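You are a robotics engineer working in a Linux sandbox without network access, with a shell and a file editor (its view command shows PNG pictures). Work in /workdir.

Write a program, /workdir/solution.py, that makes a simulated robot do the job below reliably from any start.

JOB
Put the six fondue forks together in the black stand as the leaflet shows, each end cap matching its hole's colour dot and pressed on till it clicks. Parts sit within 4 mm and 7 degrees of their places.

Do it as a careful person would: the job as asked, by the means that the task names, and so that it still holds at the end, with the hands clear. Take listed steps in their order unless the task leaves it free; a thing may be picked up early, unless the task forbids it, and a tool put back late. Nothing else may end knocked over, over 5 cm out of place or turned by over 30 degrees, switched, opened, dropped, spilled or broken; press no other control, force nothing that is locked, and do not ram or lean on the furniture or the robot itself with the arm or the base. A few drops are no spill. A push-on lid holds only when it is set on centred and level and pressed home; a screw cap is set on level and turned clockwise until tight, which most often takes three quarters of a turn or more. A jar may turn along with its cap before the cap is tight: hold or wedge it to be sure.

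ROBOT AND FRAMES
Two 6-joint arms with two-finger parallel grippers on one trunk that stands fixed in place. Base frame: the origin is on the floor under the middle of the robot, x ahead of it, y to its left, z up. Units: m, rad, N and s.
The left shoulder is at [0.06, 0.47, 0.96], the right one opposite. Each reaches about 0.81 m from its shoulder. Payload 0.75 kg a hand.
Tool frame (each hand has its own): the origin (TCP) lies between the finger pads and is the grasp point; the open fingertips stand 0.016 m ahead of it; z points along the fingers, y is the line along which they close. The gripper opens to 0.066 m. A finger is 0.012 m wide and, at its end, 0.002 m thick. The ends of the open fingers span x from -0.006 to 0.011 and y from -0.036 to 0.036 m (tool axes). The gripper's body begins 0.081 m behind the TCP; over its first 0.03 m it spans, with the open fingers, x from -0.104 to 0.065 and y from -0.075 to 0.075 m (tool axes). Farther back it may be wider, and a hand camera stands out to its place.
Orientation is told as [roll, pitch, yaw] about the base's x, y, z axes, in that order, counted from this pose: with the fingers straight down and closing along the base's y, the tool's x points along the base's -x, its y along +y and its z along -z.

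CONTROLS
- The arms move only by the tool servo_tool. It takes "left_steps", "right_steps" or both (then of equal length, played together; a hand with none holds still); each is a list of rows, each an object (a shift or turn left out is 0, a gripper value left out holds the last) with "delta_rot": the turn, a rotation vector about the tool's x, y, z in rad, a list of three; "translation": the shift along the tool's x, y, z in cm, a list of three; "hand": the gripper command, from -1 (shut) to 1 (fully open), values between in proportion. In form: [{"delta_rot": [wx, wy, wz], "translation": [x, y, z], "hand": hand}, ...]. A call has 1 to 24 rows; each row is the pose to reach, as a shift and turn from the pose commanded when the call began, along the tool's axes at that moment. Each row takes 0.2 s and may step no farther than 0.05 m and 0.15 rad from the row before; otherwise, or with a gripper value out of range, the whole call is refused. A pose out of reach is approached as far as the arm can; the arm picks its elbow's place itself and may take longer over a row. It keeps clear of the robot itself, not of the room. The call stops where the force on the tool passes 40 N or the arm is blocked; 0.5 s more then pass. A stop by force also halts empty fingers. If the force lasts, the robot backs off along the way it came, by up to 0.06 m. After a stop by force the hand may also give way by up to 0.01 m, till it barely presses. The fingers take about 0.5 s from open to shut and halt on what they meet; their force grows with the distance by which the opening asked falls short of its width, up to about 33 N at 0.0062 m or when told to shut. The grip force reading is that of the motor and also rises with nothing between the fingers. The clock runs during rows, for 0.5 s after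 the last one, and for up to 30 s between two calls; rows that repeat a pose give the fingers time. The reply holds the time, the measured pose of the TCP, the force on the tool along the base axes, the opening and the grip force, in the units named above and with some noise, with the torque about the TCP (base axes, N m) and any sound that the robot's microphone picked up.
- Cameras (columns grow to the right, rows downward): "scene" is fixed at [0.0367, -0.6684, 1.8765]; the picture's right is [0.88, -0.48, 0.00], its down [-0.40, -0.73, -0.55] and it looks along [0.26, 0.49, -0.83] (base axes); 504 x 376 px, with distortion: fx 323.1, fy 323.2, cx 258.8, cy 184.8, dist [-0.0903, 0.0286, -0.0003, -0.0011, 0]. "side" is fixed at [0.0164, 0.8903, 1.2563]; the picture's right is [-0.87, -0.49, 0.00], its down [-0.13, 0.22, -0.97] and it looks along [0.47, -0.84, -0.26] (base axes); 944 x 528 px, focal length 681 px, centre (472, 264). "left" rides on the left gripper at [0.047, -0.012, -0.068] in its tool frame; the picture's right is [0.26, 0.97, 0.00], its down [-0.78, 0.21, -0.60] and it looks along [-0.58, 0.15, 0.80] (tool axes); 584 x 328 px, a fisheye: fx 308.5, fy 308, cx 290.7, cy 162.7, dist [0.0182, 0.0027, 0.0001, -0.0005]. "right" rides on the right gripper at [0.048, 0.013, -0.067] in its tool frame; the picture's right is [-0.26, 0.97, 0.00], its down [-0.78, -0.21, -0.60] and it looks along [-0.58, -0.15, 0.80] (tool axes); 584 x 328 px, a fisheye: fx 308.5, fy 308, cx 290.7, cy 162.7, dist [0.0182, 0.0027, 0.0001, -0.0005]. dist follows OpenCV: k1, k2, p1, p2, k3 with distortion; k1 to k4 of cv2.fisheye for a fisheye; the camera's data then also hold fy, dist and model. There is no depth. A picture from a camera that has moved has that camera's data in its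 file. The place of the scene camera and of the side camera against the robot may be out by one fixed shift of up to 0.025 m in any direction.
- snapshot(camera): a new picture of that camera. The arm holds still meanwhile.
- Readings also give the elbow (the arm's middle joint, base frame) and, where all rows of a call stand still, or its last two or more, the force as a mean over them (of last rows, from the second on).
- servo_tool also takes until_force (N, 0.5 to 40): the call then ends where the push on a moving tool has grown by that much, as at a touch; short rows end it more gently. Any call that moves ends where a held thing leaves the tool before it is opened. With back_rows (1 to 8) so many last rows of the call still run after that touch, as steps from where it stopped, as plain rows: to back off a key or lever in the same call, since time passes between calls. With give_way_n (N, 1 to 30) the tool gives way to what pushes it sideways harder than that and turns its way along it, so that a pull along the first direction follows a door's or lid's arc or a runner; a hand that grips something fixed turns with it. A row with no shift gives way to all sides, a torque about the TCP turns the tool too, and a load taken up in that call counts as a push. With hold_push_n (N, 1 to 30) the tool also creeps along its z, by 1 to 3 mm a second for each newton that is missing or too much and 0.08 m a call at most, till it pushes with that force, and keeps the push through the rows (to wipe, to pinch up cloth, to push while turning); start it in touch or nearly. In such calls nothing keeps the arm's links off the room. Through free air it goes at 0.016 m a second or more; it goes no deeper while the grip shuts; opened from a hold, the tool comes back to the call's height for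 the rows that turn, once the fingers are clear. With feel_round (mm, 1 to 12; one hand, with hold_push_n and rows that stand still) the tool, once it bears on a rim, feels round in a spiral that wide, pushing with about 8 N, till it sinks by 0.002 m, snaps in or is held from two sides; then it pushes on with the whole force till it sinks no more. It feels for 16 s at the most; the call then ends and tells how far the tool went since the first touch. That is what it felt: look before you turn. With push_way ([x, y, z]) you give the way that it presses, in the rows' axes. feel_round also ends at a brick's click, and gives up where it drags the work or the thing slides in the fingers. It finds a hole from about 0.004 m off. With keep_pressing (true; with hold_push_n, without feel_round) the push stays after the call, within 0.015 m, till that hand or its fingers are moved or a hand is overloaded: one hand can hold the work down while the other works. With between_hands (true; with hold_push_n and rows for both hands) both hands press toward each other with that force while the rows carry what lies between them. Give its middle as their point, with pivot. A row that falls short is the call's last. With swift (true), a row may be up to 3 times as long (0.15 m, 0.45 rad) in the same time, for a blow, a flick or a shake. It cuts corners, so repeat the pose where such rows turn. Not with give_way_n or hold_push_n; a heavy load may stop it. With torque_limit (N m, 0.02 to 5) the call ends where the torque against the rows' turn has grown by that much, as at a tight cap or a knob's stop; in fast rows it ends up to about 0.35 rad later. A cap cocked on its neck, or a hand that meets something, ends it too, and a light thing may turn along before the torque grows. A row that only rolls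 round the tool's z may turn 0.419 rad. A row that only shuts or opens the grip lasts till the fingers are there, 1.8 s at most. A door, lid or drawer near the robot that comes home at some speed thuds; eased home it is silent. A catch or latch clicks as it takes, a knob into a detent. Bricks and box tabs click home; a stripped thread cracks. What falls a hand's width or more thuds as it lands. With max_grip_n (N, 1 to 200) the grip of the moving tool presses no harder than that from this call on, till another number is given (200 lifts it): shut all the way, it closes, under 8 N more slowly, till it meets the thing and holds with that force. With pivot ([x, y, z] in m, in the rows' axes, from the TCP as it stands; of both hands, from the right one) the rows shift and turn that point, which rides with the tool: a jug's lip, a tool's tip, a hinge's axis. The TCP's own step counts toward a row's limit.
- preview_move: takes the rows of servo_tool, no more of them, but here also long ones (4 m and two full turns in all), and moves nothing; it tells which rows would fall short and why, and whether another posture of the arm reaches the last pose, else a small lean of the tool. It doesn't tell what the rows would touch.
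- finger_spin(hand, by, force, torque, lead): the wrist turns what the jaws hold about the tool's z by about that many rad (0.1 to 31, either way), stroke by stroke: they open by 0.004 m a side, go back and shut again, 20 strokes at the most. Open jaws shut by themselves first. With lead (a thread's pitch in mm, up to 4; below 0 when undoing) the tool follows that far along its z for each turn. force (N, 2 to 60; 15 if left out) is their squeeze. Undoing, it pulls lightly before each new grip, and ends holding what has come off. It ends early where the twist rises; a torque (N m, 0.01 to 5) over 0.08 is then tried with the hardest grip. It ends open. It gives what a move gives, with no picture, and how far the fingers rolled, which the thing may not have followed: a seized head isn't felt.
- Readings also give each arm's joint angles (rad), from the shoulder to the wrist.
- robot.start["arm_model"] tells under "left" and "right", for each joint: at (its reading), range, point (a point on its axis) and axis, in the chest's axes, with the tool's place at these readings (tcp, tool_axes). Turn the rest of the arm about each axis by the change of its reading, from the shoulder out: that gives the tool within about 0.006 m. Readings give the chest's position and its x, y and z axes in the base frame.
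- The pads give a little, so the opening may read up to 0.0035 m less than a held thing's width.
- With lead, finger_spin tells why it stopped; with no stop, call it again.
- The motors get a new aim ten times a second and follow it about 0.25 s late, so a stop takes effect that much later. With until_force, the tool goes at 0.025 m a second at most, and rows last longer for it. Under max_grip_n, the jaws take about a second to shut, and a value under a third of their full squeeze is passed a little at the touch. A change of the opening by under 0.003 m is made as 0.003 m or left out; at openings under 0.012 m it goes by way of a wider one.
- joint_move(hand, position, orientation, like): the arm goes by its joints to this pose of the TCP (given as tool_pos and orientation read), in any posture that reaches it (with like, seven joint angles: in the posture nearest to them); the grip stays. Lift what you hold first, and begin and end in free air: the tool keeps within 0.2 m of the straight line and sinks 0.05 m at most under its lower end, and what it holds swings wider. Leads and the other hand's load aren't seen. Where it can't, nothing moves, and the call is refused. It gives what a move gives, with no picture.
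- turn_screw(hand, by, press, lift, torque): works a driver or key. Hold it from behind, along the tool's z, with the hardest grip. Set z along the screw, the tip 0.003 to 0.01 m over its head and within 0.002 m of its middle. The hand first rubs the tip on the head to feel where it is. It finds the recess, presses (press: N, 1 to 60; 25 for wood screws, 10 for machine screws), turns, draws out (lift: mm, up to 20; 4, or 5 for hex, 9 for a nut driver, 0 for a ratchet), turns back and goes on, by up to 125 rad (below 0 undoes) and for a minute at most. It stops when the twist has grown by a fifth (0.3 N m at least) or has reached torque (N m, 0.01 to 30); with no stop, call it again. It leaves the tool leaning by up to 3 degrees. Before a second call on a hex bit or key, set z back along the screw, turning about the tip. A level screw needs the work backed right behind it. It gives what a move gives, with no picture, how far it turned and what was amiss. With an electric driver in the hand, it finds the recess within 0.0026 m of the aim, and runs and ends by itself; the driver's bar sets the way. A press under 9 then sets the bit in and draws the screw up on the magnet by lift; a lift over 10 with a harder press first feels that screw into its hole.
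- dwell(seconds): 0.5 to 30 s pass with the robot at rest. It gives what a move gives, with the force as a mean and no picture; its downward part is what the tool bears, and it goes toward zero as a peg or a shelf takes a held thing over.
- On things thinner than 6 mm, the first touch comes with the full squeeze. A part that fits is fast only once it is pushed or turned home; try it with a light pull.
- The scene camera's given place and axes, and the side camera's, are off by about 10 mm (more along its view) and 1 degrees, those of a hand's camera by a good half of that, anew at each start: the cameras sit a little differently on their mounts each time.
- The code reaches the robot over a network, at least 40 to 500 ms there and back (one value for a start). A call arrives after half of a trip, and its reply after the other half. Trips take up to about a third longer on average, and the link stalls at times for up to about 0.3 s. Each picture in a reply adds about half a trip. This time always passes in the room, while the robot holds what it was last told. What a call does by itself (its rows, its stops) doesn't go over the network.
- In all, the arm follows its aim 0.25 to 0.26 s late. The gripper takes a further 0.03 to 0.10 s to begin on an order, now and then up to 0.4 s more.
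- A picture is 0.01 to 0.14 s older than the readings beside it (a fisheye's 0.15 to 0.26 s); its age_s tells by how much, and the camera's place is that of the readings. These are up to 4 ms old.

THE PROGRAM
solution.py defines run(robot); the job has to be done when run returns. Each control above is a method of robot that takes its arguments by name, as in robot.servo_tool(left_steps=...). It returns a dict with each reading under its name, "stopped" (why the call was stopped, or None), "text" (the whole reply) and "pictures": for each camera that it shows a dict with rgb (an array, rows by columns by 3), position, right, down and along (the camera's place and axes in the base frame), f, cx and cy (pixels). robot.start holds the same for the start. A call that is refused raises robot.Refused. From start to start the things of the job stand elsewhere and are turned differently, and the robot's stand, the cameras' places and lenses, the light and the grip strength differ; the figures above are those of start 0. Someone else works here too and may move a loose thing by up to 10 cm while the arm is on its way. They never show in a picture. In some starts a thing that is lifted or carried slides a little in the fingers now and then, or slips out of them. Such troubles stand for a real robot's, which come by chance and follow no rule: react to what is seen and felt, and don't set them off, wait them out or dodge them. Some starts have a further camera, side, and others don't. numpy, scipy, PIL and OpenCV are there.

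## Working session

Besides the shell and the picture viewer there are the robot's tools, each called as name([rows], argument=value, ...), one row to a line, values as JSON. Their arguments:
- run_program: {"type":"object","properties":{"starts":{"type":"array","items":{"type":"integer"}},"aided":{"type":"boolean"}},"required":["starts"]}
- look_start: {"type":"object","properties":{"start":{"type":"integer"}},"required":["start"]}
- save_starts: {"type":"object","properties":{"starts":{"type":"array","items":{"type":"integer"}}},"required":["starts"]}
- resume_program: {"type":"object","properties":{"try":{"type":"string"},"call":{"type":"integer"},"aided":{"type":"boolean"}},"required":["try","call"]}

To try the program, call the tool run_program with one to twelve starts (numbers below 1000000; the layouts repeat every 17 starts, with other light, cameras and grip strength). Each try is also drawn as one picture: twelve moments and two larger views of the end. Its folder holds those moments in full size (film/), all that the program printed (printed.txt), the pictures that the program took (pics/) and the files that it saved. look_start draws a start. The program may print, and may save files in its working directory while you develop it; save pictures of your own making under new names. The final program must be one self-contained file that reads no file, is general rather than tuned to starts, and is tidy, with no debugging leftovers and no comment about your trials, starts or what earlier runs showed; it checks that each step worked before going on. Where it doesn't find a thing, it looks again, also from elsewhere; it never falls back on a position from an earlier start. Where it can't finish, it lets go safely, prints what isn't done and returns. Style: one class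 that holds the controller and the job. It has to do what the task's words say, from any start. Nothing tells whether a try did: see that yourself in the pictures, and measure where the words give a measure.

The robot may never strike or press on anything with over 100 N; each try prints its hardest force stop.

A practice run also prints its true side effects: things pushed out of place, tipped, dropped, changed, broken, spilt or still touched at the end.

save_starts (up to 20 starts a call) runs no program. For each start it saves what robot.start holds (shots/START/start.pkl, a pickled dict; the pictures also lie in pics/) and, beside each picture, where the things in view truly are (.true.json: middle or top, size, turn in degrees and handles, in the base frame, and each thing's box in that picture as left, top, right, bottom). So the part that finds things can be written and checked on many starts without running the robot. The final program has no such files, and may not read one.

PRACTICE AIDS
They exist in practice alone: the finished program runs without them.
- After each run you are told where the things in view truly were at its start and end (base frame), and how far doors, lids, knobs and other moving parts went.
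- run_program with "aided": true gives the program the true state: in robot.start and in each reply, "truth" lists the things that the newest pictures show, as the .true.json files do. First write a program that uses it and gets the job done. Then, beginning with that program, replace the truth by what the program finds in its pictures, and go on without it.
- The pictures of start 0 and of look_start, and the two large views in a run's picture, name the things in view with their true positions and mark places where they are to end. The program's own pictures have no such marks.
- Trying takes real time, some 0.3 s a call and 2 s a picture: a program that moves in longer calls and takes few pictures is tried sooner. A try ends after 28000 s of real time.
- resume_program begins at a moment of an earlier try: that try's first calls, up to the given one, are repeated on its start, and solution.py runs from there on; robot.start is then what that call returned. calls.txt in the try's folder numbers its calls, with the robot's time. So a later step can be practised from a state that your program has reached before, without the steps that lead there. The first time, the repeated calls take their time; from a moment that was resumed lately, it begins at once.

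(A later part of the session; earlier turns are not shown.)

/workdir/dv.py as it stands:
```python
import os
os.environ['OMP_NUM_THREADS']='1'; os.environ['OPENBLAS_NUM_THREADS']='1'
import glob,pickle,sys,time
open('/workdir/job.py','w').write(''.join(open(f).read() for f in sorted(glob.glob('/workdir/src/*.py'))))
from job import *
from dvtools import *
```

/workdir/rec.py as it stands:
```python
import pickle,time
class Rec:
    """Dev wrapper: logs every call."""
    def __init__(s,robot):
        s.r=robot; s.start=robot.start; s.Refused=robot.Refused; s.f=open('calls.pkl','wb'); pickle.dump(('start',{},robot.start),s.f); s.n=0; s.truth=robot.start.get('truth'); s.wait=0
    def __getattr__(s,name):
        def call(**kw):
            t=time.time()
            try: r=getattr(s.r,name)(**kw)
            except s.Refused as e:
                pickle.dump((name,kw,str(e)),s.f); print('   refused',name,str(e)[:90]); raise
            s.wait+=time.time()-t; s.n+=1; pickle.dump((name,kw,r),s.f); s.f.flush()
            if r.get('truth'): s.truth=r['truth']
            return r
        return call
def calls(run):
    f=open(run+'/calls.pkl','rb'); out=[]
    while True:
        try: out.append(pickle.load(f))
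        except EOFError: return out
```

```bash
cd /workdir && cat src/e_looking.py src/f_survey.py; cat devjob.py
```

```text
    # ------------------------------------------------------------ looking

    def snap(self, hand):
        """A picture from a hand at rest, placed by the calibrated joint readings."""
        self.take_reply(self.robot.dwell(seconds=1.0))
        arm = self.arms[hand]
        view = read_view(self.new_name("view"), self.robot.snapshot(camera=hand)["pictures"][hand])
        view.hand, view.read = hand, self.joints(hand) - arm.offset
        if arm.lens is None:
            self.calibrate_mount(view)
        view.pose = self.tool(hand) @ arm.mount
        view.own_hand = self.hand_things(hand, inv(arm.mount))
        view.other_hand = self.hand_things(OTHER[hand], self.tool(OTHER[hand]))
        self.mask_fingers(view)
        if self.opening(hand) > 0.06:
            arm.lens = Record(focal=view.focal, bend=view.bend, centre=view.centre, pose=arm.mount,
                              free=cv2.erode(view.free, np.ones((25, 25), np.uint8), borderValue=0))
        return view

    def calibrate_mount(self, view):
        """Finds where the camera sits on its hand from the fingers in its picture."""
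        arm, fingers = self.arms[view.hand], self.hand_things(view.hand, frame())[:2]
        tries = []
        for _ in range(3):
            view.pose = arm.mount
            for shift, turn in ((5, 0.6), (1.5, 0.3)):
                search([view], fingers, [freedom([view], view.pose, shift, turn)], [], self.rng, 5000)
            fit([view], fingers, [freedom([view], view.pose, 3, 0.4)], [])
            tries.append((agreement([view], fingers, []), view.pose))
        arm.mount = max(tries, key=lambda pair: pair[0])[1]

    @staticmethod
    def mask_fingers(view):
        """Marks the pixels that the hand's own fingers cover."""
        pixels = np.dstack(np.meshgrid(*(np.arange(0, size, 4) for size in view.size))) + 1.5
        plane = (pixels.reshape(-1, 2) - view.centre) / view.focal
        angle = norm(plane, axis=1, keepdims=True)
        rays = np.c_[unit(plane) * np.sin(angle), np.cos(angle)]
        covered = hidden(view.own_hand, ZERO, 0.2 * rays)
        covered = cv2.dilate(covered.reshape(pixels.shape[:2]).astype(np.uint8), np.ones((2, 2), np.uint8))
        view.free = 1 - cv2.resize(covered, tuple(view.size), interpolation=cv2.INTER_NEAREST)
        view.fields.clear()

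    def look(self, hand, targets, distances, prefer, other_at=(), ignore=()):
        """Moves a hand to the most preferred pose that shows all targets, and takes a picture.
        prefer rates rows of joint angles and camera places."""
        arm, rng, count = self.arms[hand], self.rng, 12000
        targets, other_at = np.atleast_2d(targets), [self.joints(OTHER[hand]), *other_at]
        if self.opening(hand) < 0.06:
            self.set_opening(hand, FULL_OPENING)
        yaw, tilt, roll = rng.uniform((-100, -5, -60), (100, 100, 60), (count, 3)).T * DEG
        tools = turned(Z, yaw) @ turned(Y, np.pi / 2 + tilt) @ turned(Z, roll)
        rays = unit(rng.uniform((-0.35, -0.45, 1), (0.35, 0.25, 1), (count, 3)))
        aimed = carry(arm.mount, rays * rng.uniform(*distances, (count, 1)))
        tools = frame(targets.mean(0)) @ tools @ frame(-aimed)
        joints = joints_for(hand, tools)
        shown = sample(arm.lens.free, project(arm.lens, carry(inv(tools), targets))).all(1)
        usable = shown & (self.joint_margin(hand, joints) > 0.08)
        joints, eyes = joints[usable], place(tools[usable] @ arm.mount)
        order = np.argsort(-prefer(joints, eyes))
        blockers = [thing for thing in self.things if thing not in ignore]
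        blockers += self.hand_things(OTHER[hand], self.tool(OTHER[hand]))
        failures = 0
        for some in np.array_split(order, len(order) // 100 + 1):
            for index in some[self.room(hand, joints[some], FULL_OPENING, other_at=other_at) > 0.02]:
                if failures < 6 and not hidden(blockers, eyes[index], targets).any():
                    path = self.route(hand, joints[index], 25)
                    if path:
                        self.travel(hand, joints[index], path)
                        return self.snap(hand)
                    failures += 1
        return None

    # ------------------------------------------------------------ calibration

    def register(self, view, shift, turn):
        """Measures a view's pose against the stand; gives whether the stand shows clearly."""
        marks = self.landmarks()
        for share in (1, 0.25):
            search([view], marks, [freedom([view], view.pose, share * shift, share * turn)],
                   self.things, self.rng)
        return self.refine(view)

    def landmarks(self):
        return [thing for thing in self.things if thing.kind in ("stand", "board", "rack", "handle")]

    def refine(self, view):
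        spread = fit([view], self.landmarks(), [freedom([view], view.pose, 10, 2)], self.things)
        floor = np.diag(np.repeat([0.5 * MM, 0.06 * DEG], 3) ** 2)
        view.weight = np.linalg.cholesky(inv(spread + floor)).T
        view.to_stand = inv(view.pose) @ self.stand.pose
        view.quality = agreement([view], self.landmarks(), self.things, 200)
        return view.quality > 0.3

    def calibrate(self, views):
        """Fits the joint offsets of both arms and the stand's pose to registered views."""
        def stand_pose(values):
            return frame((*values[12:14], COUNTER_TOP), values[14] * Z)

        def cameras(values, hand):
            reads = np.array([view.read for view in views if view.hand == hand]).reshape(-1, 6)
            offset = values[:12].reshape(2, 6)[HANDS.index(hand)]
            return tool_pose(hand, reads + offset) @ self.arms[hand].mount

        def misses(values):
            poses = inv(stand_pose(values)) @ np.concatenate([cameras(values, hand) for hand in HANDS])
            return np.concatenate([view.weight @ twist(view.to_stand @ pose) for view, pose in zip(views, poses)]
                                  + [values[:12] / (2.5 * DEG)])

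        views = sorted(views, key=lambda view: view.hand)
        start = np.r_[self.arms["left"].offset, self.arms["right"].offset, twist(self.stand.pose)[[0, 1, 5]]]
        values = least_squares(misses, start, loss="soft_l1", f_scale=2, x_scale=0.01).x
        self.arms["left"].offset, self.arms["right"].offset = values[:12].reshape(2, 6)
        motion = stand_pose(values) @ inv(self.stand.pose)
        for thing in self.things[2:]:
            thing.pose = motion @ thing.pose
        for view in views:
            view.pose = self.stand.pose @ inv(view.to_stand)

    def find_stand(self, hand):
        """Looks over the counter from above till the stand shows; gives that view."""
        spots = [np.array([0.5, y, 1.02]) for y in (0.03, 0.18, -0.12, 0.33, -0.27)]
        if self.stand:
            spots.insert(0, carry(self.stand.pose, 0.12 * Z))
        else:
            self.stand = self.add("stand", STAND, frame())
        for spot in spots:
            view = self.overlook(hand, spot, (0.3, 0.42))
            if view:
                known, guess, best = self.stand.pose, view.pose, None
                for self.stand.pose in dot_rows(view):
                    view.pose = guess
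                    if self.register(view, 12, 2) and (best is None or view.quality > best.quality):
                        best = Record(**vars(view))
                self.stand.pose = guess @ best.to_stand if best else known
                if best:
                    return best
        raise RuntimeError("the stand was not found")

    def stand_views(self, hand, views, count, distances):
        """Adds views of the stand from postures unlike the earlier ones, calibrating with each."""
        def unlike(joints, eyes):
            earlier = np.array([view.read for view in views if view.hand == hand])
            apart = norm((joints[:, None] - earlier) * (2, 2, 1.5, 1, 1, 0.7), axis=2).min(1)
            rays = unit(eyes - targets.mean(0)) @ self.stand.pose[:3, :3]
            return apart - 5 * np.maximum(0, 0.45 + rays[:, 1]) - 5 * np.maximum(0, 0.2 - rays[:, 2])

        for _ in range(count):
            targets = carry(self.stand.pose, np.r_[STAND_DOTS[[0, 2, 3, 5]] + 2 * Z, [60 * Z]] * MM)
            view = self.look(hand, targets, distances, unlike)
            rough = sum(earlier.hand == hand for earlier in views) < 3
            if view and self.register(view, *((12, 2.5) if rough else (5, 0.8))):
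                views.append(view)
                self.calibrate(views)

    # ------------------------------------------------------------ finding things

    def overlook(self, hand, spot, distances, toward=(-0.6, 0, 0.8)):
        """A view of the counter round a spot, as nearly as may be from the given side."""
        def steep(joints, eyes):
            return unit(eyes - spot) @ toward - 0.02 * abs(joints - self.joints(hand)).max(1)

        patch = spot + distances[0] * np.array([-0.2 * X, 0.2 * X, -0.25 * Y, 0.25 * Y])
        return self.look(hand, patch, distances, steep, ignore=self.things)

    def find_holder(self, views, name, form, kind, spots):
        """Finds a holder by the pattern of the parts on it, and adds them all."""
        step = 4 * MM
        grid = counter_grid(step, COUNTER_TOP + spots[0, 2] * MM)
        score = sweep(views, PARTS[kind].shape, frame(grid), 1.5)
        tries = []
        for pose in lattice(score, step, spots, np.ones(len(spots)), 3):
            group = [self.new_thing(name, form, pose)]
            group += [self.new_thing(kind, PARTS[kind].shape, pose @ frame(spot * MM)) for spot in spots]
            search(views, group, [sliding(group, 4, 2)], self.things + group, self.rng, 500)
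            fit(views, group, [sliding(group, 4, 2)], self.things + group)
            tries.append((agreement(views, group, self.things + group, 300), group))
        quality, group = max(tries, key=lambda pair: pair[0])
        if quality < 0.2:
            return None
        self.things += group
        return group[0]

    def find_leaflet(self, views):
        """Finds the leaning leaflet, which the arms must keep clear of."""
        grid = counter_grid(10 * MM)[:32].reshape(-1, 1, 3)
        poses = (frame(grid, np.outer(np.arange(-115, -60, 6) * DEG, Z)) @ turned(X, LEAFLET_LEAN)).reshape(-1, 4, 4)
        tries = []
        for index in np.argsort(-sweep(views, LEAFLET, poses, 3))[:8]:
            leaflet = self.new_thing("leaflet", LEAFLET, poses[index])
            search(views, [leaflet], [sliding([leaflet], 8, 4)], self.things, self.rng, 300)
            tries.append((agreement(views, [leaflet], self.things, 100), leaflet))
        quality, leaflet = max(tries, key=lambda pair: pair[0])
        leaflet.quality = quality
        if quality < 0.25:
            return None
        self.things.append(leaflet)
        return leaflet

    def adjust(self, views):
        """Fits views and things to one another, then calibrates the arms on the result."""
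        groups = [[holder] + self.loose(kind) for holder, kind in ((self.board, "handle"), (self.rack, "stem"))]
        freedoms = [freedom([view], view.pose, 4, 0.6) for view in views]
        freedoms += [sliding(group, 4, 1) for group in groups]
        fit(views, [self.stand] + sum(groups, []), freedoms, self.things)
        self.calibrate([view for view in views if self.refine(view)])

    def survey(self):
        """Calibrates both arms and finds the stand, the holders with their parts and the leaflet."""
        views, wide, leaflet = [], [], None
        for hand in HANDS:
            self.park(hand)
            self.snap(hand)
        for hand in HANDS:
            views.append(self.find_stand(hand))
            self.calibrate(views)
            self.stand_views(hand, views, 3, (0.28, 0.42))
            self.park(hand)
        for x, ys in ((0.4, (0.3, 0.08)), (0.46, (0.38, 0.18)), (0.35, (0.22, 0))):
            for hand in HANDS:
                side = np.sign(SHOULDER[hand][1])
                spots = [np.array([x, side * y, 0.97]) for y in ys]
                wide += filter(None, [self.overlook(hand, spot, (0.33, 0.42)) for spot in spots])
                self.park(hand)
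            for view in wide:
                guess = view.pose
                if not self.register(view, 4, 0.6):
                    view.pose = guess
            self.board = self.board or self.find_holder(views + wide, "board", BOARD, "handle", BOARD_SPOTS)
            self.rack = self.rack or self.find_holder(views + wide, "rack", RACK, "stem", RACK_HOLES)
            leaflet = leaflet or self.find_leaflet(views[::2] + wide)
            if self.board and self.rack and leaflet:
                break
        if not (self.board and self.rack):
            raise RuntimeError("the stems and handles were not found")
        self.unexplored.shape = CAP_LEVEL
        views += [view for view in wide if self.register(view, 3, 0.5)]
        self.adjust(views)
        for hand in HANDS:
            self.stand_views(hand, views, 3, (0.2, 0.3))
            self.park(hand)
        self.adjust(views)
        dots = [tint(views, carry(self.stand.pose, ring(dot - Y, 3, Y).outline[:, :3]), self.things)
                for dot in STAND_FRONT_DOTS]
        if any(dot is None for dot in dots):
            raise RuntimeError("the colour dots were not seen")
        self.dots = np.array(dots)
        return views

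    # ------------------------------------------------------------ finding loose parts

    def loose(self, kind):
        placed = sum(self.forks, [])
        return [thing for thing in self.things if thing.kind == kind and thing not in placed]

    def open_holes(self, kind):
        """The holes whose fork takes a part of this kind next."""
        return [hole for hole, fork in enumerate(self.forks) if len(fork) == list(PARTS).index(kind)]

    def missing(self, kind):
        return len(self.open_holes(kind)) - len(self.loose(kind))

    def ground(self, points):
        """The points moved onto the top beneath them, and their room from the things there."""
        points = points * (1, 1, 0) + COUNTER_TOP * Z
        for holder in (self.board, self.stand):
            _, _, middle, _, _, half, _ = holder.shape.prisms[0]
            points[distance_to(holder, points + 5 * MM * Z) < 0, 2] = COUNTER_TOP + middle + half
        others = [thing for thing in self.things if thing not in (self.board, self.unexplored)]
        return points, np.min([distance_to(thing, points + 20 * MM * Z) for thing in others], 0)

    @staticmethod
    def resting(part, shift):
        """The freedom of a part at rest."""
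        if is_lying(part):
            return freedom([part], frame(middle_of(part)), (shift, shift, 1.5), (2, 2, 8))
        return sliding([part], shift)

    def detect(self, view, kind, centre, reach):
        """Poses within reach of a centre at which a view may show a part at rest."""
        form, ways = PARTS[kind].shape, stances(kind)
        grid, room = self.ground(counter_grid(5 * MM))
        near = (norm(grid - centre, axis=2) < reach) & (room > 2 * MM)
        near &= (sample(view.free, project(view, grid)) > 0) & (norm(grid - place(view.pose), axis=2) < 0.5)
        score, poses = np.zeros(near.shape), []
        for way in ways if near.any() else ():
            score[near] = np.maximum(score[near], sweep([view], form, frame(grid[near]) @ way, 2))
        around = np.array(list(product(range(-6, 7, 2), range(-6, 7, 2), [0]))) * MM
        for top in peaks(score, 12, 5):
            if near[top]:
                close = frame(self.ground(grid[top] + around)[0])[:, None] @ ways
                scores = sweep([view], form, close, 1)
                poses += [close[scores[:, way].argmax(), way] for way in {0, *np.argsort(-scores.max(0))[:3]}]
        return poses

    def identify(self, views, kind, poses):
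        """The parts that the views bear out among likely poses, the clearest first."""
        spec, kept = PARTS[kind], []
        parts = [self.new_thing(kind, spec.shape, pose) for pose in poses]
        for part in parts:
            free = self.resting(part, 2)
            search(views, [part], [free], self.things, self.rng, 200)
            fit(views, [part], [free], self.things)
            part.quality = agreement(views, [part], self.things + [part], 0.5 * len(spec.shape.outline))
            part.quality -= 0.03 * is_lying(part)
        axis = np.outer(spec.middle + np.linspace(-0.8, 0.8, 21) * (spec.middle - spec.end), Z)
        for part in sorted(parts, key=lambda part: -part.quality):
            others = kept + [thing for thing in self.things if thing.kind == kind]
            if part.quality > 0.38 and all(distance_to(other, carry(part.pose, axis)).min() > 3 * MM
                                           for other in others):
                kept.append(part)
        return kept

    def hole_for(self, views, cap):
        """The hole whose dot has a cap's colour, or None."""
        others = [thing for thing in self.things if thing is not cap]
        colour = tint(views, carry(cap.pose, corners(8 * Z, (6, 6, 6)) * MM), others)
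        if colour is None:
            return None
        unlike = norm(self.dots - colour, axis=1)
        return int(unlike.argmin()) if unlike.min() < 0.3 else None

    def is_wanted(self, views, part):
        """Whether a part is one of those missing; a cap is marked with its hole."""
        if part.kind == "cap":
            part.hole = self.hole_for(views, part)
            return part.hole in set(self.open_holes("cap")) - {cap.hole for cap in self.loose("cap")}
        return self.missing(part.kind) > 0

    def inspect(self, spot, distances, worth=None):
        """A registered view of a spot by the hand that can take it; worth rates the places
        that it should show as well."""
        for hand in sorted(HANDS, key=lambda hand: norm(spot - SHOULDER[hand])):
            def rate(joints, eyes):
                value = -abs(unit(eyes - spot)[:, 2] - 0.75)
                if worth:
                    lens = self.arms[hand].lens
                    local = carry(inv(tool_pose(hand, joints)), np.array(worth))
                    value += (sample(lens.free, project(lens, local)) * (norm(local, axis=2) < 0.36)).mean(1) * 2
                return value

            self.park(OTHER[hand])
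            view = self.look(hand, spot, distances, rate)
            if view:
                guess = view.pose
                if not self.register(view, 3, 0.5):
                    view.pose = guess
                return view
        return None

    def confirm(self, part):
        """Takes a close look at a doubtful part; gives the part as it is found there, or None."""
        middle = middle_of(part)
        view = self.inspect(middle + 9 * MM * Z, (0.13, 0.22) if part.kind == "cap" else (0.18, 0.28))
        if view:
            poses = [part.pose] + self.detect(view, part.kind, middle, 25 * MM)
            for found in self.identify([view], part.kind, poses):
                if found.quality > 0.48 and self.is_wanted([view], found):
                    return found
        return None

    def find_parts(self, kind):
        """Looks, each time where least has been seen, till no part of this kind is missing."""
        centre = self.lost_at if self.lost_at is not None else carry(self.stand.pose, -0.14 * Y)
        cells, room = (grid.reshape(-1, *grid.shape[2:]) for grid in self.ground(counter_grid(15 * MM)))
        cells += 12 * MM * Z
        unseen = np.exp(-(norm((cells - centre)[:, :2], axis=1) / 0.22) ** 2) * (room > 10 * MM)
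        seats = {hole: self.seat(kind, hole) for hole in self.open_holes(kind)}
        places = list(seats.values()) + [self.rack.pose @ frame(hole * MM) for hole in RACK_HOLES if kind == "stem"]
        views, doubted = [], []
        for turn in range(14):
            spot = centre + 20 * MM * Z if turn == 0 else cells[unseen.argmax()]
            worth = cells[self.rng.choice(len(cells), 120, p=unseen / unseen.sum())]
            view = self.inspect(spot, (0.2, 0.32), list(worth))
            unseen[norm(cells - spot, axis=1) < 0.04] *= 0.2
            if not view:
                continue
            views.append(view)
            shown = (sample(view.free, project(view, cells)[None])[0] > 0) & ~hidden(self.things, place(view.pose), cells)
            unseen[shown & (norm(cells - place(view.pose), axis=1) < 0.4)] *= 0.08
            for part in self.identify(views, kind, places + self.detect(view, kind, centre * (1, 1, 0) + COUNTER_TOP * Z, 0.42)):
                if not self.is_wanted(views, part):
                    continue
                if part.quality < 0.58 or is_lying(part):
                    if sum(norm(middle_of(part) - earlier) < 10 * MM for earlier in doubted) > 1:
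                        continue
                    doubted.append(middle_of(part))
                    part = self.confirm(part)
                if part:
                    self.keep(part, seats)
            if not self.missing(kind):
                self.lost_at = None
                return
        raise RuntimeError(f"a {kind} was not found")

    def keep(self, part, seats):
        """Adds a found part to the known things, and to its fork if it sits in one."""
        self.things.append(part)
        for hole, seat in seats.items():
            if norm(place(part.pose) - place(seat)) < 6 * MM and getattr(part, "hole", hole) == hole:
                self.forks[hole].append(part)

    def lose(self, part):
        """Forgets a part that is not where it was thought to be."""
        self.things.remove(part)
        self.lost_at = middle_of(part)
import sys,time,pickle,copy
from job import *
import job as J
from dvtools import *
from rec import *
def strip(v):
    v=copy.copy(v); v.fields={}; v.slopes=None; return v
class Dev(ForkJob):
    k=0; w=0
    def log(s,*a):
        print(*a,file=s.lf,flush=True)
    def __init__(s,robot):
        cv2.setNumThreads(1); s.t0=time.time(); s.lf=open('log.txt','w'); super().__init__(Rec(robot))
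    def dump(s,name,**kw):
        d={k:v for k,v in vars(s).items() if k not in('robot','lf','snap')}
        def st(x): return [st(y) for y in x] if isinstance(x,list) else strip(x) if hasattr(x,'slopes') else x
        pickle.dump((d,{k:st(v) for k,v in kw.items()}),open(name+'.pkl','wb'))
    def save(s,name):
        s.dump(name); s.log('SAVED',name,'after call',s.robot.n)
    @classmethod
    def resume(cls,robot,f):
        s=cls.__new__(cls); vars(s).update(pickle.load(open(f,'rb'))[0]); cv2.setNumThreads(1)
        s.t0=time.time(); s.lf=open('log.txt','w'); s.robot=Rec(robot); return s
    def stamp(s): return '[%d c%d %ds/%ds]'%(s.k,s.robot.n,s.robot.wait,time.time()-s.t0)
    def truth_err(s,thing):
        T=s.robot.truth
        if not T: return ''
        nm={'stem':'fork stem','handle':'fork handle','cap':'end cap'}[thing.kind]; S=[t for t in T if t['name']=='fork stand']
        if S: s.ts=frame((*S[0]['centre'][:2],.9),S[0]['yaw']*DEG*Z)
        c=carry(s.ts@inv(s.stand.pose)@thing.pose,PARTS[thing.kind].middle*Z); C=[t for t in T if t['name']==nm]
        if not C: return ''
        t=min(C,key=lambda t:norm(c-t['centre'])); return 'true-est %s tilt %s'%(((t['centre']-c)*1000).round(1),t['tilt']) if norm(c-t['centre'])<.03 else ''
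    def survey(s):
        views=super().survey(); T=[t for t in s.things if len(t.shape.outline)]
        sheet('survey.jpg',[overlay(v,T,s.things,1,text='%.2f'%v.quality) for v in views],3); s.dump('survey',views=views)
        s.log(s.stamp(),'survey',[round(float(v.quality),2) for v in views],[(t.kind,round(float(t.quality),2)) for t in s.things if hasattr(t,'quality')])
        for h,a in s.arms.items(): s.log(h,a.offset/DEG)
        S=[t for t in s.robot.start.get('truth',[]) if t['name']=='fork stand']
        if S: s.ts=frame((*S[0]['centre'][:2],.9),S[0]['yaw']*DEG*Z)
        return views
    def plan(s,kind):
        m=super().plan(kind); g=m.take
        s.log(s.stamp(),'PLAN',kind,m.hand,m.part.name,(place(m.part.pose)*1000).round(),'->',m.goal if np.ndim(m.goal)==0 else place(m.goal),'ease %.2f tilt %.0f h %.0f'%(m.ease,np.arcsin(-g[2,2])/DEG,carry(g,PAD)[2]*1000)); return m
    def spot(s,hand,part,shift):
        s.k+=1; snap=s.snap; V=[]; p=middle_of(part).copy()
        def snap2(h):
            v=snap(h); V.append(v); s.dump('%03d_spot'%s.k,view=v,part=part,hand=hand,shift=shift); return v
        s.snap=snap2
        try: r=super().spot(hand,part,shift)
        finally: del s.snap
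        s.log(s.stamp(),' spot',part.kind,'q %.2f moved'%part.quality,((middle_of(part)-p)*1000).round(1),'FAIL' if r is None else '',s.truth_err(part),s.hole_for(V,part) if part.kind=='cap' else '')
        sheet('%03d_spot.jpg'%s.k,[overlay(V[0],[t for t in s.things if len(t.shape.outline)],s.things,2)],1); return r
    def identify(s,views,kind,poses):
        s.k+=1; s.dump('%03d_find'%s.k,views=views,kind=kind,poses=poses); r=super().identify(views,kind,poses)
        s.log(s.stamp(),' identify',len(views),'%.2f'%views[-1].quality,[('%.2f'%p.quality,(middle_of(p)*1000).round().astype(int).tolist(),'L' if is_lying(p) else '',s.hole_for(views,p) if kind=='cap' else '') for p in r])
        sheet('%03d_find.jpg'%s.k,[overlay(views[-1],r,s.things,2)],1); return r
    def keep(s,part,seats):
        s.log('    keep',part.name,(middle_of(part)*1000).round(),'axis',part.pose[:3,2],getattr(part,'hole',''),s.truth_err(part)); super().keep(part,seats)
    def press(s,hand,point,target,forces):
        z=carry(s.tool(hand),point)[2]; n=s.robot.n; super().press(hand,point,target,forces)
        s.log('    press',s.clicked,'F',forces[max(0,s.robot.n-n-1)],'off',((carry(s.tool(hand),point)-target)*1000).round(1),'from %.1f'%((z-target[2])*1000))
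    def work_on(s,kind):
        s.w+=1; s.dump('w%02d'%s.w); s.log('w%02d call %d'%(s.w,s.robot.n))
        try: super().work_on(kind)
        except RuntimeError as e: s.log('    TROUBLE',e); raise
    def settle(s,hand,goal,point,tol):
        n=s.robot.n; e0=(carry(s.tool(hand),point)-carry(goal,point))*1000; super().settle(hand,goal,point,tol)
        s.log('    settle',e0.round(1),'->',((carry(s.tool(hand),point)-carry(goal,point))*1000).round(1),'ang %.2f'%(norm(twist(goal@inv(s.tool(hand)))[3:])/DEG),'n',s.robot.n-n)
    def set_opening(s,hand,w):
        super().set_opening(hand,w)
        if w==0: s.log('    grip %.1f mm %.0f N'%(s.opening(hand)*1000,s.reading[hand+'_gripper_force']))
    def measure(s,hand,hole,views):
        s.k+=1; arm=s.arms[hand]; part=arm.held; before=s.offset_from(hand,s.seat(part.kind,hole)); snap=s.snap
        def snap2(h):
            v=snap(h); s.dump('%03d_meas'%s.k,hand=hand,hole=hole,views=views,own=v); return v
        s.snap=snap2
        try: own=super().measure(hand,hole,views)
        finally: del s.snap
        seat=s.seat(part.kind,hole); K=PARTS[part.kind]; mouth=carry(seat,(K.depth+K.end)*Z); V=views+[own]
        s.log(s.stamp(),' meas q',np.array([agreement([v],[part],s.things) for v in V]),'off',(before*1000).round(1),'->',(s.offset_from(hand,seat)*1000).round(1),'tilt %.1f seat %.1f'%(np.arccos(part.pose[2,2])/DEG,np.arccos(min(1,seat[2,2]))/DEG),
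              'eyes',[(int(norm(place(v.pose)-mouth)*1000),int(np.arctan2(*(mouth-place(v.pose))[1::-1])/DEG),int(np.arcsin(unit(place(v.pose)-mouth)[2])/DEG)) for v in V],s.truth_err(part))
        T=[t for t in s.things if len(t.shape.outline)]
        sheet('%03d_meas.jpg'%s.k,[overlay(v,T,s.things,3,carry(part.pose,(K.end+K.middle)/2*Z) if v is not own else carry(s.tool(hand),PAD),(100,110)) for v in V],3); return own
    def lower(s,hand,seat,height,pace):
        r=super().lower(hand,seat,height,pace); s.log('    lower to %.0f:'%(height*1000),(s.offset_from(hand,seat)*1000).round(1),'F',s.reading[hand+'_wrist_force'],'w %.1f'%(s.opening(hand)*1000)); return r
    def take_reply(s,reply):
        extra=[k for k in reply if not k.startswith(('left','right','chest')) and k not in('time_s','stopped','text','pictures','truth')]
        for t in reply.get('truth') or []: pass
        if extra or reply['stopped']: s.log('    !!',reply['stopped'],{k:reply[k] for k in extra})
        super().take_reply(reply)
```

```bash
cd /workdir && ls runs/014_start2 | head -30; grep -v settle runs/014_start2/log.txt | awk '/PLAN cap/{f=1} f' | head -80; grep -c . runs/014_start2/log.txt
```

```text
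001_spot.jpg
001_spot.pkl
002_meas.jpg
002_meas.pkl
003_spot.jpg
003_spot.pkl
004_spot.jpg
004_spot.pkl
005_meas.jpg
005_meas.pkl
006_spot.jpg
006_spot.pkl
007_spot.jpg
007_spot.pkl
008_meas.jpg
008_meas.pkl
009_spot.jpg
009_spot.pkl
010_spot.jpg
010_spot.pkl
011_meas.jpg
011_meas.pkl
012_spot.jpg
012_spot.pkl
013_spot.jpg
013_spot.pkl
014_meas.jpg
014_meas.pkl
015_spot.jpg
015_spot.pkl
[53 c642 1496s/1625s] PLAN cap left cap 983 [381. 220. 912.] -> 4 ease 0.33 tilt 30 h 12
[54 c646 1507s/1637s]  spot cap q 0.56 moved [1.6 0.3 0. ]   4
    grip 13.8 mm 25 N
w37 call 653
[55 c662 1545s/1676s]  meas q [0.59 0.62 0.39] off [-1.3  2.4 21.8] -> [-0.9 -2.4 23.3] tilt 0.4 seat 0.2 eyes [(244, 51, 10), (293, 9, 8), (74, -9, 22)] 
    lower to -1: [-2.1  0.6  1.8] F [7.0, -5.7, 5.0] w 13.8
    press False F 13.0 off [-0.4 -0.7  1.2] from 1.8
[56 c675 1593s/1725s]  spot cap q 0.61 moved [1.5 0.1 0. ]   4
w38 call 675
[57 c680 1604s/1736s]  spot cap q 0.59 moved [ 2.4 -0.   0. ]   4
    grip 0.0 mm 20 N
    press False F 14 off [ 1.8  2.7 -3.7] from 0.7
    TROUBLE a cap does not click
w39 call 691
[58 c696 1652s/1785s]  spot cap q 0.63 moved [-0.1  0.1  0. ]   4
    grip 0.0 mm 20 N
    press False F 14 off [ 1.3 -0.1 -3.1] from 1.3
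    TROUBLE a cap does not click
w40 call 706
[59 c711 1697s/1830s]  spot cap q 0.58 moved [-0.2 -0.5  0. ]   4
    grip 0.0 mm 20 N
    press False F 14 off [ 0.1 -0.3 -3.2] from 1.0
    TROUBLE a cap does not click
w41 call 721
[60 c726 1743s/1877s]  spot cap q 0.57 moved [0.3 0.4 0. ]   4
    grip 0.0 mm 20 N
    press False F 18 off [ 1.2 -1.5 -3.3] from 0.7
    TROUBLE a cap does not click
w42 call 739
[61 c744 1790s/1924s]  spot cap q 0.62 moved [-0.1 -0.3  0. ]   4
    grip 0.0 mm 20 N
    press False F 18 off [ 1.2  0.6 -3. ] from 1.1
    TROUBLE a cap does not click
w43 call 754
[62 c758 1836s/1971s]  spot cap q 0.58 moved [0.1 0.3 0. ]   4
    grip 0.0 mm 20 N
    press False F 10 off [ 1.4 -1.6 -3.2] from 1.0
    TROUBLE a cap does not click
w44 call 767
[63 c772 1869s/2005s]  spot cap q 0.62 moved [-0.4 -0.2  0. ]   4
    grip 0.0 mm 20 N
    press False F 10 off [  3.    4.6 -28. ] from 0.9
    TROUBLE a cap does not click
w45 call 783
[64 c788 1905s/2041s]  spot cap q 0.60 moved [-0.   0.2  0. ]   4
    grip 0.0 mm 20 N
    press False F 14 off [ 1.2  0.3 -3.6] from 0.8
    TROUBLE a cap does not click
w46 call 800
[65 c805 1950s/2087s]  spot cap q 0.59 moved [ 0.1 -0.2  0. ]   4
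    grip 0.0 mm 20 N
    press False F 18 off [ 2.2 -1.3 -2.9] from 1.2
    TROUBLE a cap does not click
311
```

```bash
cd /workdir && grep -v settle runs/014_start8/log.txt | head -60; echo; grep -h "grip " runs/014_start*/log.txt | sort | uniq -c | sort -k3 -n | head -50
```

```text
[0 c72 206s/252s] survey [0.41, 0.35, 0.58, 0.33, 0.59, 0.48, 0.53, 0.58, 0.3, 0.45, 0.43, 0.64, 0.62, 0.38, 0.36, 0.62, 0.65, 0.58] [('leaflet', 0.5)]
left [ 0.99 -2.66  2.37  1.13  0.03 -1.02]
right [-0.    0.09  0.03 -0.06 -1.16 -2.93]
w01 call 72
[0 c72 206s/255s] PLAN stem left stem 166 [ 435.  -65. 1030.] -> 5 ease 1.02 tilt -0 h 70
[1 c78 224s/273s]  spot stem q 0.53 moved [-0.8 -4.4  0. ]  true-est [ 0.4  4.3 -0.3] tilt 0 
    grip 0.0 mm 24 N
w02 call 81
    TROUBLE a stem is not in the hand
w03 call 84
[2 c89 246s/310s]  identify 1 0.60 [('0.61', [477, 139, 909], 'L', ''), ('0.57', [436, -65, 1023], '', ''), ('0.52', [544, 171, 922], 'L', ''), ('0.51', [335, 109, 907], 'L', ''), ('0.48', [337, 181, 920], 'L', ''), ('0.43', [619, 90, 907], 'L', '')]
[3 c94 262s/328s]  identify 1 0.36 [('0.49', [473, 156, 908], 'L', '')]
    keep stem 343 [473. 156. 908.] axis [0.1 1.  0. ]  
w04 call 94
[3 c94 262s/330s] PLAN stem left stem 167 [ 475.  -54. 1030.] -> 5 ease 1.02 tilt -0 h 88
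[4 c98 273s/341s]  spot stem q 0.84 moved [3.9 1.5 0. ]  true-est [-3.7 -1.9 -0.3] tilt 0 
    grip 0.0 mm 28 N
w05 call 103
    TROUBLE a stem is not in the hand
w06 call 106
[5 c111 296s/378s]  identify 1 0.57 [('0.61', [475, -54, 1023], '', ''), ('0.61', [435, -65, 1023], '', ''), ('0.55', [625, 66, 907], 'L', ''), ('0.48', [546, 194, 921], 'L', ''), ('0.45', [283, 90, 906], 'L', ''), ('0.44', [622, -276, 908], 'L', '')]
    keep stem 370 [ 475.  -54. 1023.] axis [0. 0. 1.]  true-est [-1.3  0.7 -0.3] tilt 0
w07 call 111
[5 c111 296s/380s] PLAN stem left stem 370 [ 475.  -54. 1030.] -> 5 ease 1.01 tilt -0 h 88
[6 c117 313s/398s]  spot stem q 0.85 moved [3.3 0.9 0. ]  true-est [-4.6 -0.1 -0.3] tilt 0 
    grip 0.0 mm 27 N
w08 call 124
    TROUBLE a stem is not in the hand
w09 call 127
[7 c132 337s/434s]  identify 1 0.55 [('0.61', [475, -54, 1023], '', ''), ('0.55', [435, -65, 1023], '', ''), ('0.44', [473, 30, 919], 'L', '')]
    keep stem 447 [ 475.  -54. 1023.] axis [0. 0. 1.]  true-est [-1.2  0.4 -0.3] tilt 0
w10 call 132
[7 c132 337s/437s] PLAN stem left stem 447 [ 475.  -54. 1030.] -> 5 ease 1.02 tilt -0 h 88
[8 c138 354s/454s]  spot stem q 0.82 moved [3.3 0.7 0. ]  true-est [-4.4 -0.4 -0.3] tilt 0 
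    grip 0.0 mm 28 N
w11 call 142
    TROUBLE a stem is not in the hand
w12 call 145
[9 c150 389s/502s]  identify 1 0.52 [('0.57', [435, -65, 1023], '', ''), ('0.49', [475, -54, 1023], '', ''), ('0.45', [547, 171, 922], 'L', ''), ('0.41', [285, 134, 907], 'L', '')]
[10 c153 407s/520s]  identify 1 0.62 [('0.59', [435, -65, 1023], '', '')]
    keep stem 587 [ 435.  -65. 1023.] axis [0. 0. 1.]  true-est [-1.3  0.2 -0.3] tilt 0
w13 call 153
[10 c153 407s/523s] PLAN stem left stem 587 [ 435.  -65. 1030.] -> 5 ease 1.02 tilt -0 h 70
[11 c160 432s/548s]  spot stem q 0.61 moved [-1.1 -4.5  0. ]  true-est [-0.2  4.8 -0.3] tilt 0 
    grip 0.0 mm 25 N
w14 call 164
    TROUBLE a stem is not in the hand
w15 call 167
[12 c172 463s/593s]  identify 1 0.58 [('0.58', [335, 125, 908], 'L', ''), ('0.51', [548, -9, 907], 'L', ''), ('0.49', [282, 165, 908], 'L', ''), ('0.47', [475, -53, 1023], '', ''), ('0.43', [435, -65, 1023], '', ''), ('0.42', [628, 78, 907], 'L', '')]
[13 c177 478s/610s]  identify 1 0.70 [('0.47', [328, 130, 907], 'L', '')]
[14 c181 488s/622s]  identify 1 0.62 []

      1     grip 0.0 mm 24 N
      1     grip 0.0 mm 25 N
      1     grip 0.0 mm 27 N
      2     grip 0.0 mm 28 N
      9     grip 0.0 mm 20 N
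      1     grip 2.5 mm 28 N
      1     grip 2.6 mm 33 N
      1     grip 2.7 mm 33 N
      2     grip 2.8 mm 33 N
      1     grip 2.9 mm 27 N
      1     grip 2.9 mm 34 N
      2     grip 2.9 mm 28 N
      3     grip 2.9 mm 33 N
      1     grip 3.0 mm 24 N
      2     grip 3.0 mm 26 N
      4     grip 3.0 mm 28 N
      8     grip 3.0 mm 25 N
     10     grip 3.0 mm 33 N
      1     grip 3.2 mm 28 N
      1     grip 12.5 mm 33 N
      2     grip 13.0 mm 28 N
      2     grip 13.0 mm 33 N
      1     grip 13.2 mm 25 N
      1     grip 13.2 mm 28 N
      1     grip 13.2 mm 33 N
      3     grip 13.4 mm 33 N
      1     grip 13.5 mm 24 N
      2     grip 13.5 mm 34 N
      4     grip 13.5 mm 33 N
      2     grip 13.6 mm 33 N
      2     grip 13.7 mm 33 N
      1     grip 13.8 mm 26 N
      1     grip 13.8 mm 28 N
      1     grip 13.8 mm 34 N
      3     grip 13.8 mm 25 N
      8     grip 13.8 mm 33 N
      1     grip 13.9 mm 28 N
      1     grip 13.9 mm 29 N
      1     grip 13.9 mm 34 N
      2     grip 13.9 mm 32 N
      8     grip 13.9 mm 33 N
      1     grip 14.1 mm 25 N
```

```bash
cd /workdir && head -30 runs/014_start8/log.txt; ls runs/014_start8 | tail -20; ls runs/014_start8/film; head -c 1500 runs/014_start8/calls.txt
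```

```text
[0 c72 206s/252s] survey [0.41, 0.35, 0.58, 0.33, 0.59, 0.48, 0.53, 0.58, 0.3, 0.45, 0.43, 0.64, 0.62, 0.38, 0.36, 0.62, 0.65, 0.58] [('leaflet', 0.5)]
left [ 0.99 -2.66  2.37  1.13  0.03 -1.02]
right [-0.    0.09  0.03 -0.06 -1.16 -2.93]
w01 call 72
[0 c72 206s/255s] PLAN stem left stem 166 [ 435.  -65. 1030.] -> 5 ease 1.02 tilt -0 h 70
    settle [-3.  -2.1  0.4] -> [ 0.5 -0.9 -1.4] ang 0.28 n 1
[1 c78 224s/273s]  spot stem q 0.53 moved [-0.8 -4.4  0. ]  true-est [ 0.4  4.3 -0.3] tilt 0 
    settle [-0.5 -0.2  0.8] -> [-0.5 -0.2  0.8] ang 0.03 n 0
    grip 0.0 mm 24 N
w02 call 81
    TROUBLE a stem is not in the hand
w03 call 84
[2 c89 246s/310s]  identify 1 0.60 [('0.61', [477, 139, 909], 'L', ''), ('0.57', [436, -65, 1023], '', ''), ('0.52', [544, 171, 922], 'L', ''), ('0.51', [335, 109, 907], 'L', ''), ('0.48', [337, 181, 920], 'L', ''), ('0.43', [619, 90, 907], 'L', '')]
[3 c94 262s/328s]  identify 1 0.36 [('0.49', [473, 156, 908], 'L', '')]
    keep stem 343 [473. 156. 908.] axis [0.1 1.  0. ]  
w04 call 94
[3 c94 262s/330s] PLAN stem left stem 167 [ 475.  -54. 1030.] -> 5 ease 1.02 tilt -0 h 88
    settle [0.6 1.1 1.5] -> [0.6 1.1 1.5] ang 0.16 n 0
[4 c98 273s/341s]  spot stem q 0.84 moved [3.9 1.5 0. ]  true-est [-3.7 -1.9 -0.3] tilt 0 
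    settle [-0.4  0.   1.9] -> [-0.4 -0.2 -0.4] ang 0.58 n 2
    grip 0.0 mm 28 N
w05 call 103
    TROUBLE a stem is not in the hand
w06 call 106
[5 c111 296s/378s]  identify 1 0.57 [('0.61', [475, -54, 1023], '', ''), ('0.61', [435, -65, 1023], '', ''), ('0.55', [625, 66, 907], 'L', ''), ('0.48', [546, 194, 921], 'L', ''), ('0.45', [283, 90, 906], 'L', ''), ('0.44', [622, -276, 908], 'L', '')]
    keep stem 370 [ 475.  -54. 1023.] axis [0. 0. 1.]  true-est [-1.3  0.7 -0.3] tilt 0
w07 call 111
[5 c111 296s/380s] PLAN stem left stem 370 [ 475.  -54. 1030.] -> 5 ease 1.01 tilt -0 h 88
    settle [-1.2  0.  -0.6] -> [-1.2  0.  -0.6] ang 0.64 n 0
[6 c117 313s/398s]  spot stem q 0.85 moved [3.3 0.9 0. ]  true-est [-4.6 -0.1 -0.3] tilt 0 
pics
printed.txt
solution.py
survey.jpg
survey.pkl
w01.pkl
w02.pkl
w03.pkl
w04.pkl
w05.pkl
w06.pkl
w07.pkl
w08.pkl
w09.pkl
w10.pkl
w11.pkl
w12.pkl
w13.pkl
w14.pkl
w15.pkl
00_0s.png
01_17s.png
02_49s.png
03_69s.png
04_90s.png
05_140s.png
06_169s.png
07_215s.png
08_265s.png
09_320s.png
10_409s.png
11_492s.png
1 0.9 s joint_move
2 3.1 s servo_tool
3 4.8 s dwell
4 5.1 s snapshot
5 6.7 s joint_move
6 8.8 s servo_tool
7 10.6 s dwell
8 10.9 s snapshot
9 15.2 s servo_tool
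10 16.9 s dwell
11 17.2 s snapshot
12 23.0 s servo_tool
13 24.8 s dwell
14 25.0 s snapshot
15 31.4 s servo_tool
16 32.4 s servo_tool
17 34.1 s dwell
18 34.4 s snapshot
19 38.4 s servo_tool
20 40.1 s dwell
21 40.4 s snapshot
22 43.0 s servo_tool
23 48.6 s servo_tool
24 50.4 s dwell
25 50.6 s snapshot
26 57.2 s servo_tool
27 58.9 s dwell
28 59.2 s snapshot
29 62.3 s servo_tool
30 64.0 s dwell
31 64.3 s snapshot
32 68.8 s servo_tool
33 70.5 s dwell
34 70.8 s snapshot
35 76.9 s servo_tool
36 78.1 s servo_tool
37 80.3 s servo_tool
38 82.1 s dwell
39 82.3 s snapshot
40 84.5 s servo_tool
41 86.3 s dwell
42 86.5 s snapshot
43 90.5 s servo_tool
44 92.7 s servo_tool
45 94.5 s dwell
46 94.7 s snapshot
47 97.1 s servo_tool
48 98.9 s dwell
49 99.2 s snapshot
50 103.2 s servo_tool
51 131.2 s servo_tool
52 132.9 s dwell
53 133.2 s snapshot
54 139.8 s servo_tool
55 140.7 s servo_tool
56 142.5 s dwell
57 142.7 s snapshot
58 148.4 s servo_tool
59 150.2 s dwell
60 150.4 s snapshot
61 154.3 s servo_tool
62 158.9 s servo_tool
63 160.7 s dwell
64 161.0 s snapshot
65 164.9 s servo_tool
66 166.7 s dwell
67 166.9 s snapshot
68 169.3 s servo_tool
69 171.1 s dwell
70 171.3 s snapshot
71 177.6 s servo_tool
72 179.4 s servo_tool
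73 187.7 s servo_tool
74 193.3 s servo_tool
75 194.8 s servo_tool
76 195.8 s joint_move
77 197.5 s dwell
78 197.8 s snap
```

View /workdir/runs/014_start8/004_spot.jpg

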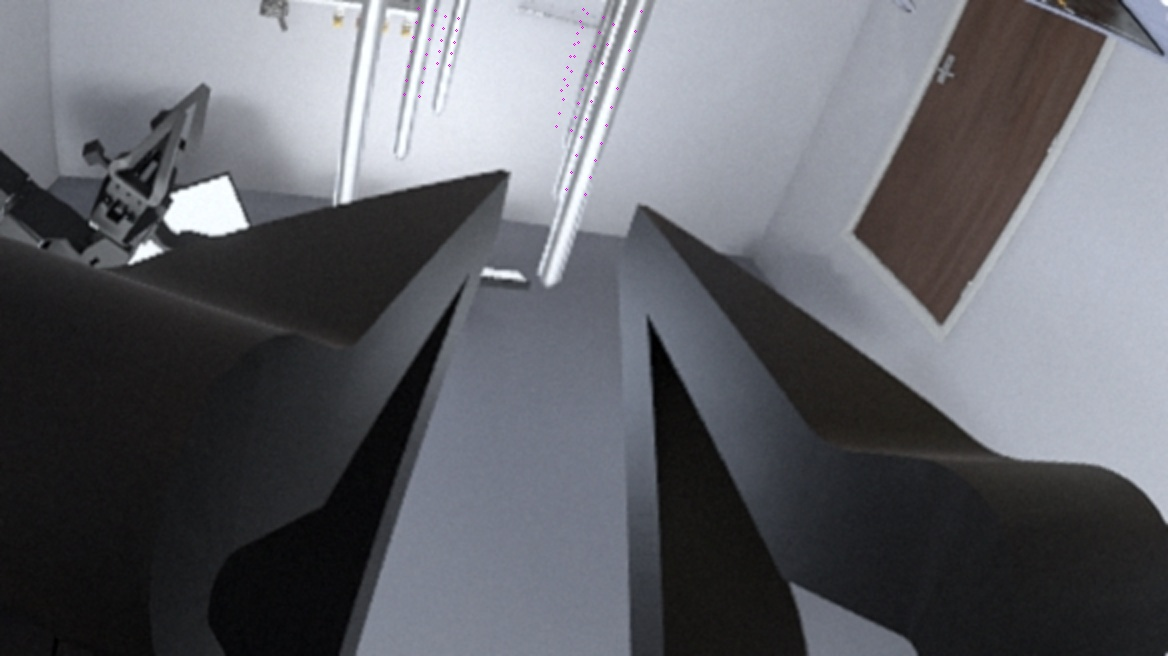

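```bash
cd /workdir && cat rec.py; python3 -c "
from rec import *
for run in ('014_start8','014_start2'):
  C=calls('runs/'+run)
  print(len(C),type(C[0]))
  break
print(C[80])
" | cut -c1-2500
```

```text
import pickle,time
class Rec:
    """Dev wrapper: logs every call."""
    def __init__(s,robot):
        s.r=robot; s.start=robot.start; s.Refused=robot.Refused; s.f=open('calls.pkl','wb'); pickle.dump(('start',{},robot.start),s.f); s.n=0; s.truth=robot.start.get('truth'); s.wait=0
    def __getattr__(s,name):
        def call(**kw):
            t=time.time()
            try: r=getattr(s.r,name)(**kw)
            except s.Refused as e:
                pickle.dump((name,kw,str(e)),s.f); print('   refused',name,str(e)[:90]); raise
            s.wait+=time.time()-t; s.n+=1; pickle.dump((name,kw,r),s.f); s.f.flush()
            if r.get('truth'): s.truth=r['truth']
            return r
        return call
def calls(run):
    f=open(run+'/calls.pkl','rb'); out=[]
    while True:
        try: out.append(pickle.load(f))
        except EOFError: return out
182 <class 'tuple'>
('joint_move', {'hand': 'left', 'position': [0.4201965585706665, -0.07986428454145757, 1.1098906486742184], 'like': [1.157102255065369, 0.49309382490544895, 0.0, 1.3799513319886079, -2.022685697709834, 0.6503078822918185, 2.1193218838485546], 'orientation': [-2.5263786376674116, -1.5518468040270317, 1.9452537676484072]}, {'stopped': None, 'text': 'time_s: 201.8\nleft_tool_pos: [0.4216, -0.0814, 1.0902]\nleft_orientation: [0.372, -1.553, -0.955]\nleft_wrist_force: [1.3, -0.5, -0.6]\nleft_torque: [0.02, 0.08, -0.04]\nleft_gripper_width: 0.0191\nleft_gripper_force: 0.0\nleft_joint angles: [1.155, 0.513, 0.0, 1.391, -2.019, 0.644, 2.115]\nleft_elbow: [0.14, 0.288, 1.1919]\nright_tool_pos: [0.2639, -0.4705, 1.2709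]\nright_orientation: [0.036, -0.6, -0.063]\nright_wrist_force: [0.9, 1.2, 3.7]\nright_torque: [0.01, -0.09, -0.1]\nright_gripper_width: 0.066\nright_gripper_force: 0.0\nright_joint angles: [-0.009, -0.644, 0.0, 1.485, 0.007, 1.7, 0.044]\nright_elbow: [-0.072, -0.4689, 1.2359]\nchest position: [-0.0, 0.0001, 0.9599]\nchest axes: [[1.0, 0.0, 0.0], [0.0, 1.0, 0.0], [0.0, 0.0, 1.0]]', 'time_s': 201.8, 'left_tool_pos': [0.4216, -0.0814, 1.0902], 'left_orientation': [0.372, -1.553, -0.955], 'left_wrist_force': [1.3, -0.5, -0.6], 'left_torque': [0.02, 0.08, -0.04], 'left_gripper_width': 0.0191, 'left_gripper_force': 0.0, 'left_joint angles': [1.155, 0.513, 0.0, 1.391, -2.019, 0.644, 2.115], 'left_elbow': [0.14, 0.288, 1.1919], 'right_tool_pos': [0.2639, -0.4705, 1.2709], 'right_orientation': [0.036, -0.6, -0.063], 'right_wrist_force': [0.9, 1.2, 3.7], 'right_torque': [0.01, -0.09, -0.1], 'right_gripper_width': 0.066, 'right_gripper_force': 0.0, 'right_joint angles': [-0.009, -0.644, 0.0, 1.485, 0.007, 1.7, 0.044], 'right_elbow': [-0.072, -0.4689, 1.2359], 'chest position': [-0.0, 0.0001, 0.9599], 'chest axes': [[1.0, 0.0, 0.0], [0.0, 1.0, 0.0], [0.0, 0.0, 1.0]], 'truth': [{'name': 'fork stand', 'centre': [0.512, 0.166, 0.97], 'size': [0.28, 0.07, 0.14], 'yaw': -96.0, 'tilt': 0, 'foot_top_z': [0.9, 1.04]}, {'name': 'fork stem', 'centre': [0.432, -0.065, 1.023], 'size': [0.015, 0.015, 0.22], 'yaw': -74.0, 'tilt': 0, 'foot_top_z': [0.913, 1.133]}, {'name': 'fork handle', 'centre': [0.397, 0.265, 0.953], 'size': [0.015, 0.015, 0.082], 'yaw': -90.0, 'tilt': 0, 'foot_top_z': [0.912, 0.994]}, {'name': 'fork stem', 'centre': [0.473, -0.054, 1.023], 'size': [0.015, 0.015, 0.22], 'yaw': -74.0, 'tilt': 0, 'foot_top_z': [0.913, 1.133]}, {'name': 'fork handle', 'centre':
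```

```bash
cd /workdir && cat ld.py dvtools.py; cat runs/014_start8/printed.txt | tail -20
```

```text
from dv import *
from devjob import Dev
def load(f):
    d,kw=pickle.load(open(f,'rb')); j=ForkJob.__new__(ForkJob); vars(j).update(d)
    for v in kw.values():
        for w in (v if isinstance(v,list) else [v]):
            if hasattr(w,'rgb'): revive([w])
    return j,Record(**kw)
def same(j,part): return [t for t in j.things if t.name==part.name][0]
import numpy as np, cv2
import job as J
np.set_printoptions(precision=2,suppress=True,linewidth=190)
def overlay(view,things,blockers,sc=2,centre=None,half=(100,70),text=''):
    seen=J.trace(view,things,blockers); rgb=view.rgb; o=np.zeros(2)
    if centre is not None:
        c=J.project(view,centre); o=np.clip(np.round(c-half),0,view.size-2*np.array(half)).astype(int); rgb=rgb[o[1]:o[1]+2*half[1],o[0]:o[0]+2*half[0]]
    im=cv2.resize(rgb,None,fx=sc,fy=sc,interpolation=cv2.INTER_CUBIC)
    for p in seen.pixels: cv2.circle(im,tuple(((p-o+.5)*sc-.5).round().astype(int).tolist()),1,(255,0,255),-1 if sc>2 else 0)
    cv2.putText(im,text,(4,14),cv2.FONT_HERSHEY_SIMPLEX,.5,(0,255,0),1)
    return im
def sheet(f,ims,cols=2):
    h=max(i.shape[0] for i in ims); w=max(i.shape[1] for i in ims); W=np.zeros((h*((len(ims)+cols-1)//cols),w*cols,3),np.uint8)
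    for k,i in enumerate(ims): W[h*(k//cols):h*(k//cols)+i.shape[0],w*(k%cols):w*(k%cols)+i.shape[1]]=i
    cv2.imwrite(f,W[...,::-1])
def picpose(pic):
    T=np.eye(4); u,s,vt=np.linalg.svd(np.array([pic['right'],pic['down'],pic['along']]).T); T[:3,:3]=u@vt; T[:3,3]=pic['position']; return T
def readpose(h,r):
    return J.frame(r[h+'_tool_pos'],J.Rotation.from_euler('xyz',r[h+'_orientation']).as_rotvec())@J.FINGERS_DOWN
def revive(views):
    for v in views:
        v.slopes=J.read_view('',dict(rgb=v.rgb,f=1,fy=1,dist=[0]*4,cx=0,cy=0)).slopes; v.fields={}
    return views
Trying again: a stem is not in the hand.
Trying again: a stem is not in the hand.
Trying again: a stem is not in the hand.
Trying again: a stem is not in the hand.
Trying again: a stem is not in the hand.
py", line 56, in identify
    sheet('%03d_find.jpg'%s.k,[overlay(views[-1],r,s.things,2)],1); return r
                               ~~~~~~~^^^^^^^^^^^^^^^^^^^^^^^^
  File "/workdir/dvtools.py", line 5, in overlay
    seen=J.trace(view,things,blockers); rgb=view.rgb; o=np.zeros(2)
  File "/workdir/job.py", line 392, in trace
    points, tangents, shown = (np.concatenate(column) for column in zip(*outlines))
    ^^^^^^^^^^^^^^^^^^^^^^^
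ValueError: not enough values to unpack (expected 3, got 0)

[14 c181 488s/622s]
```

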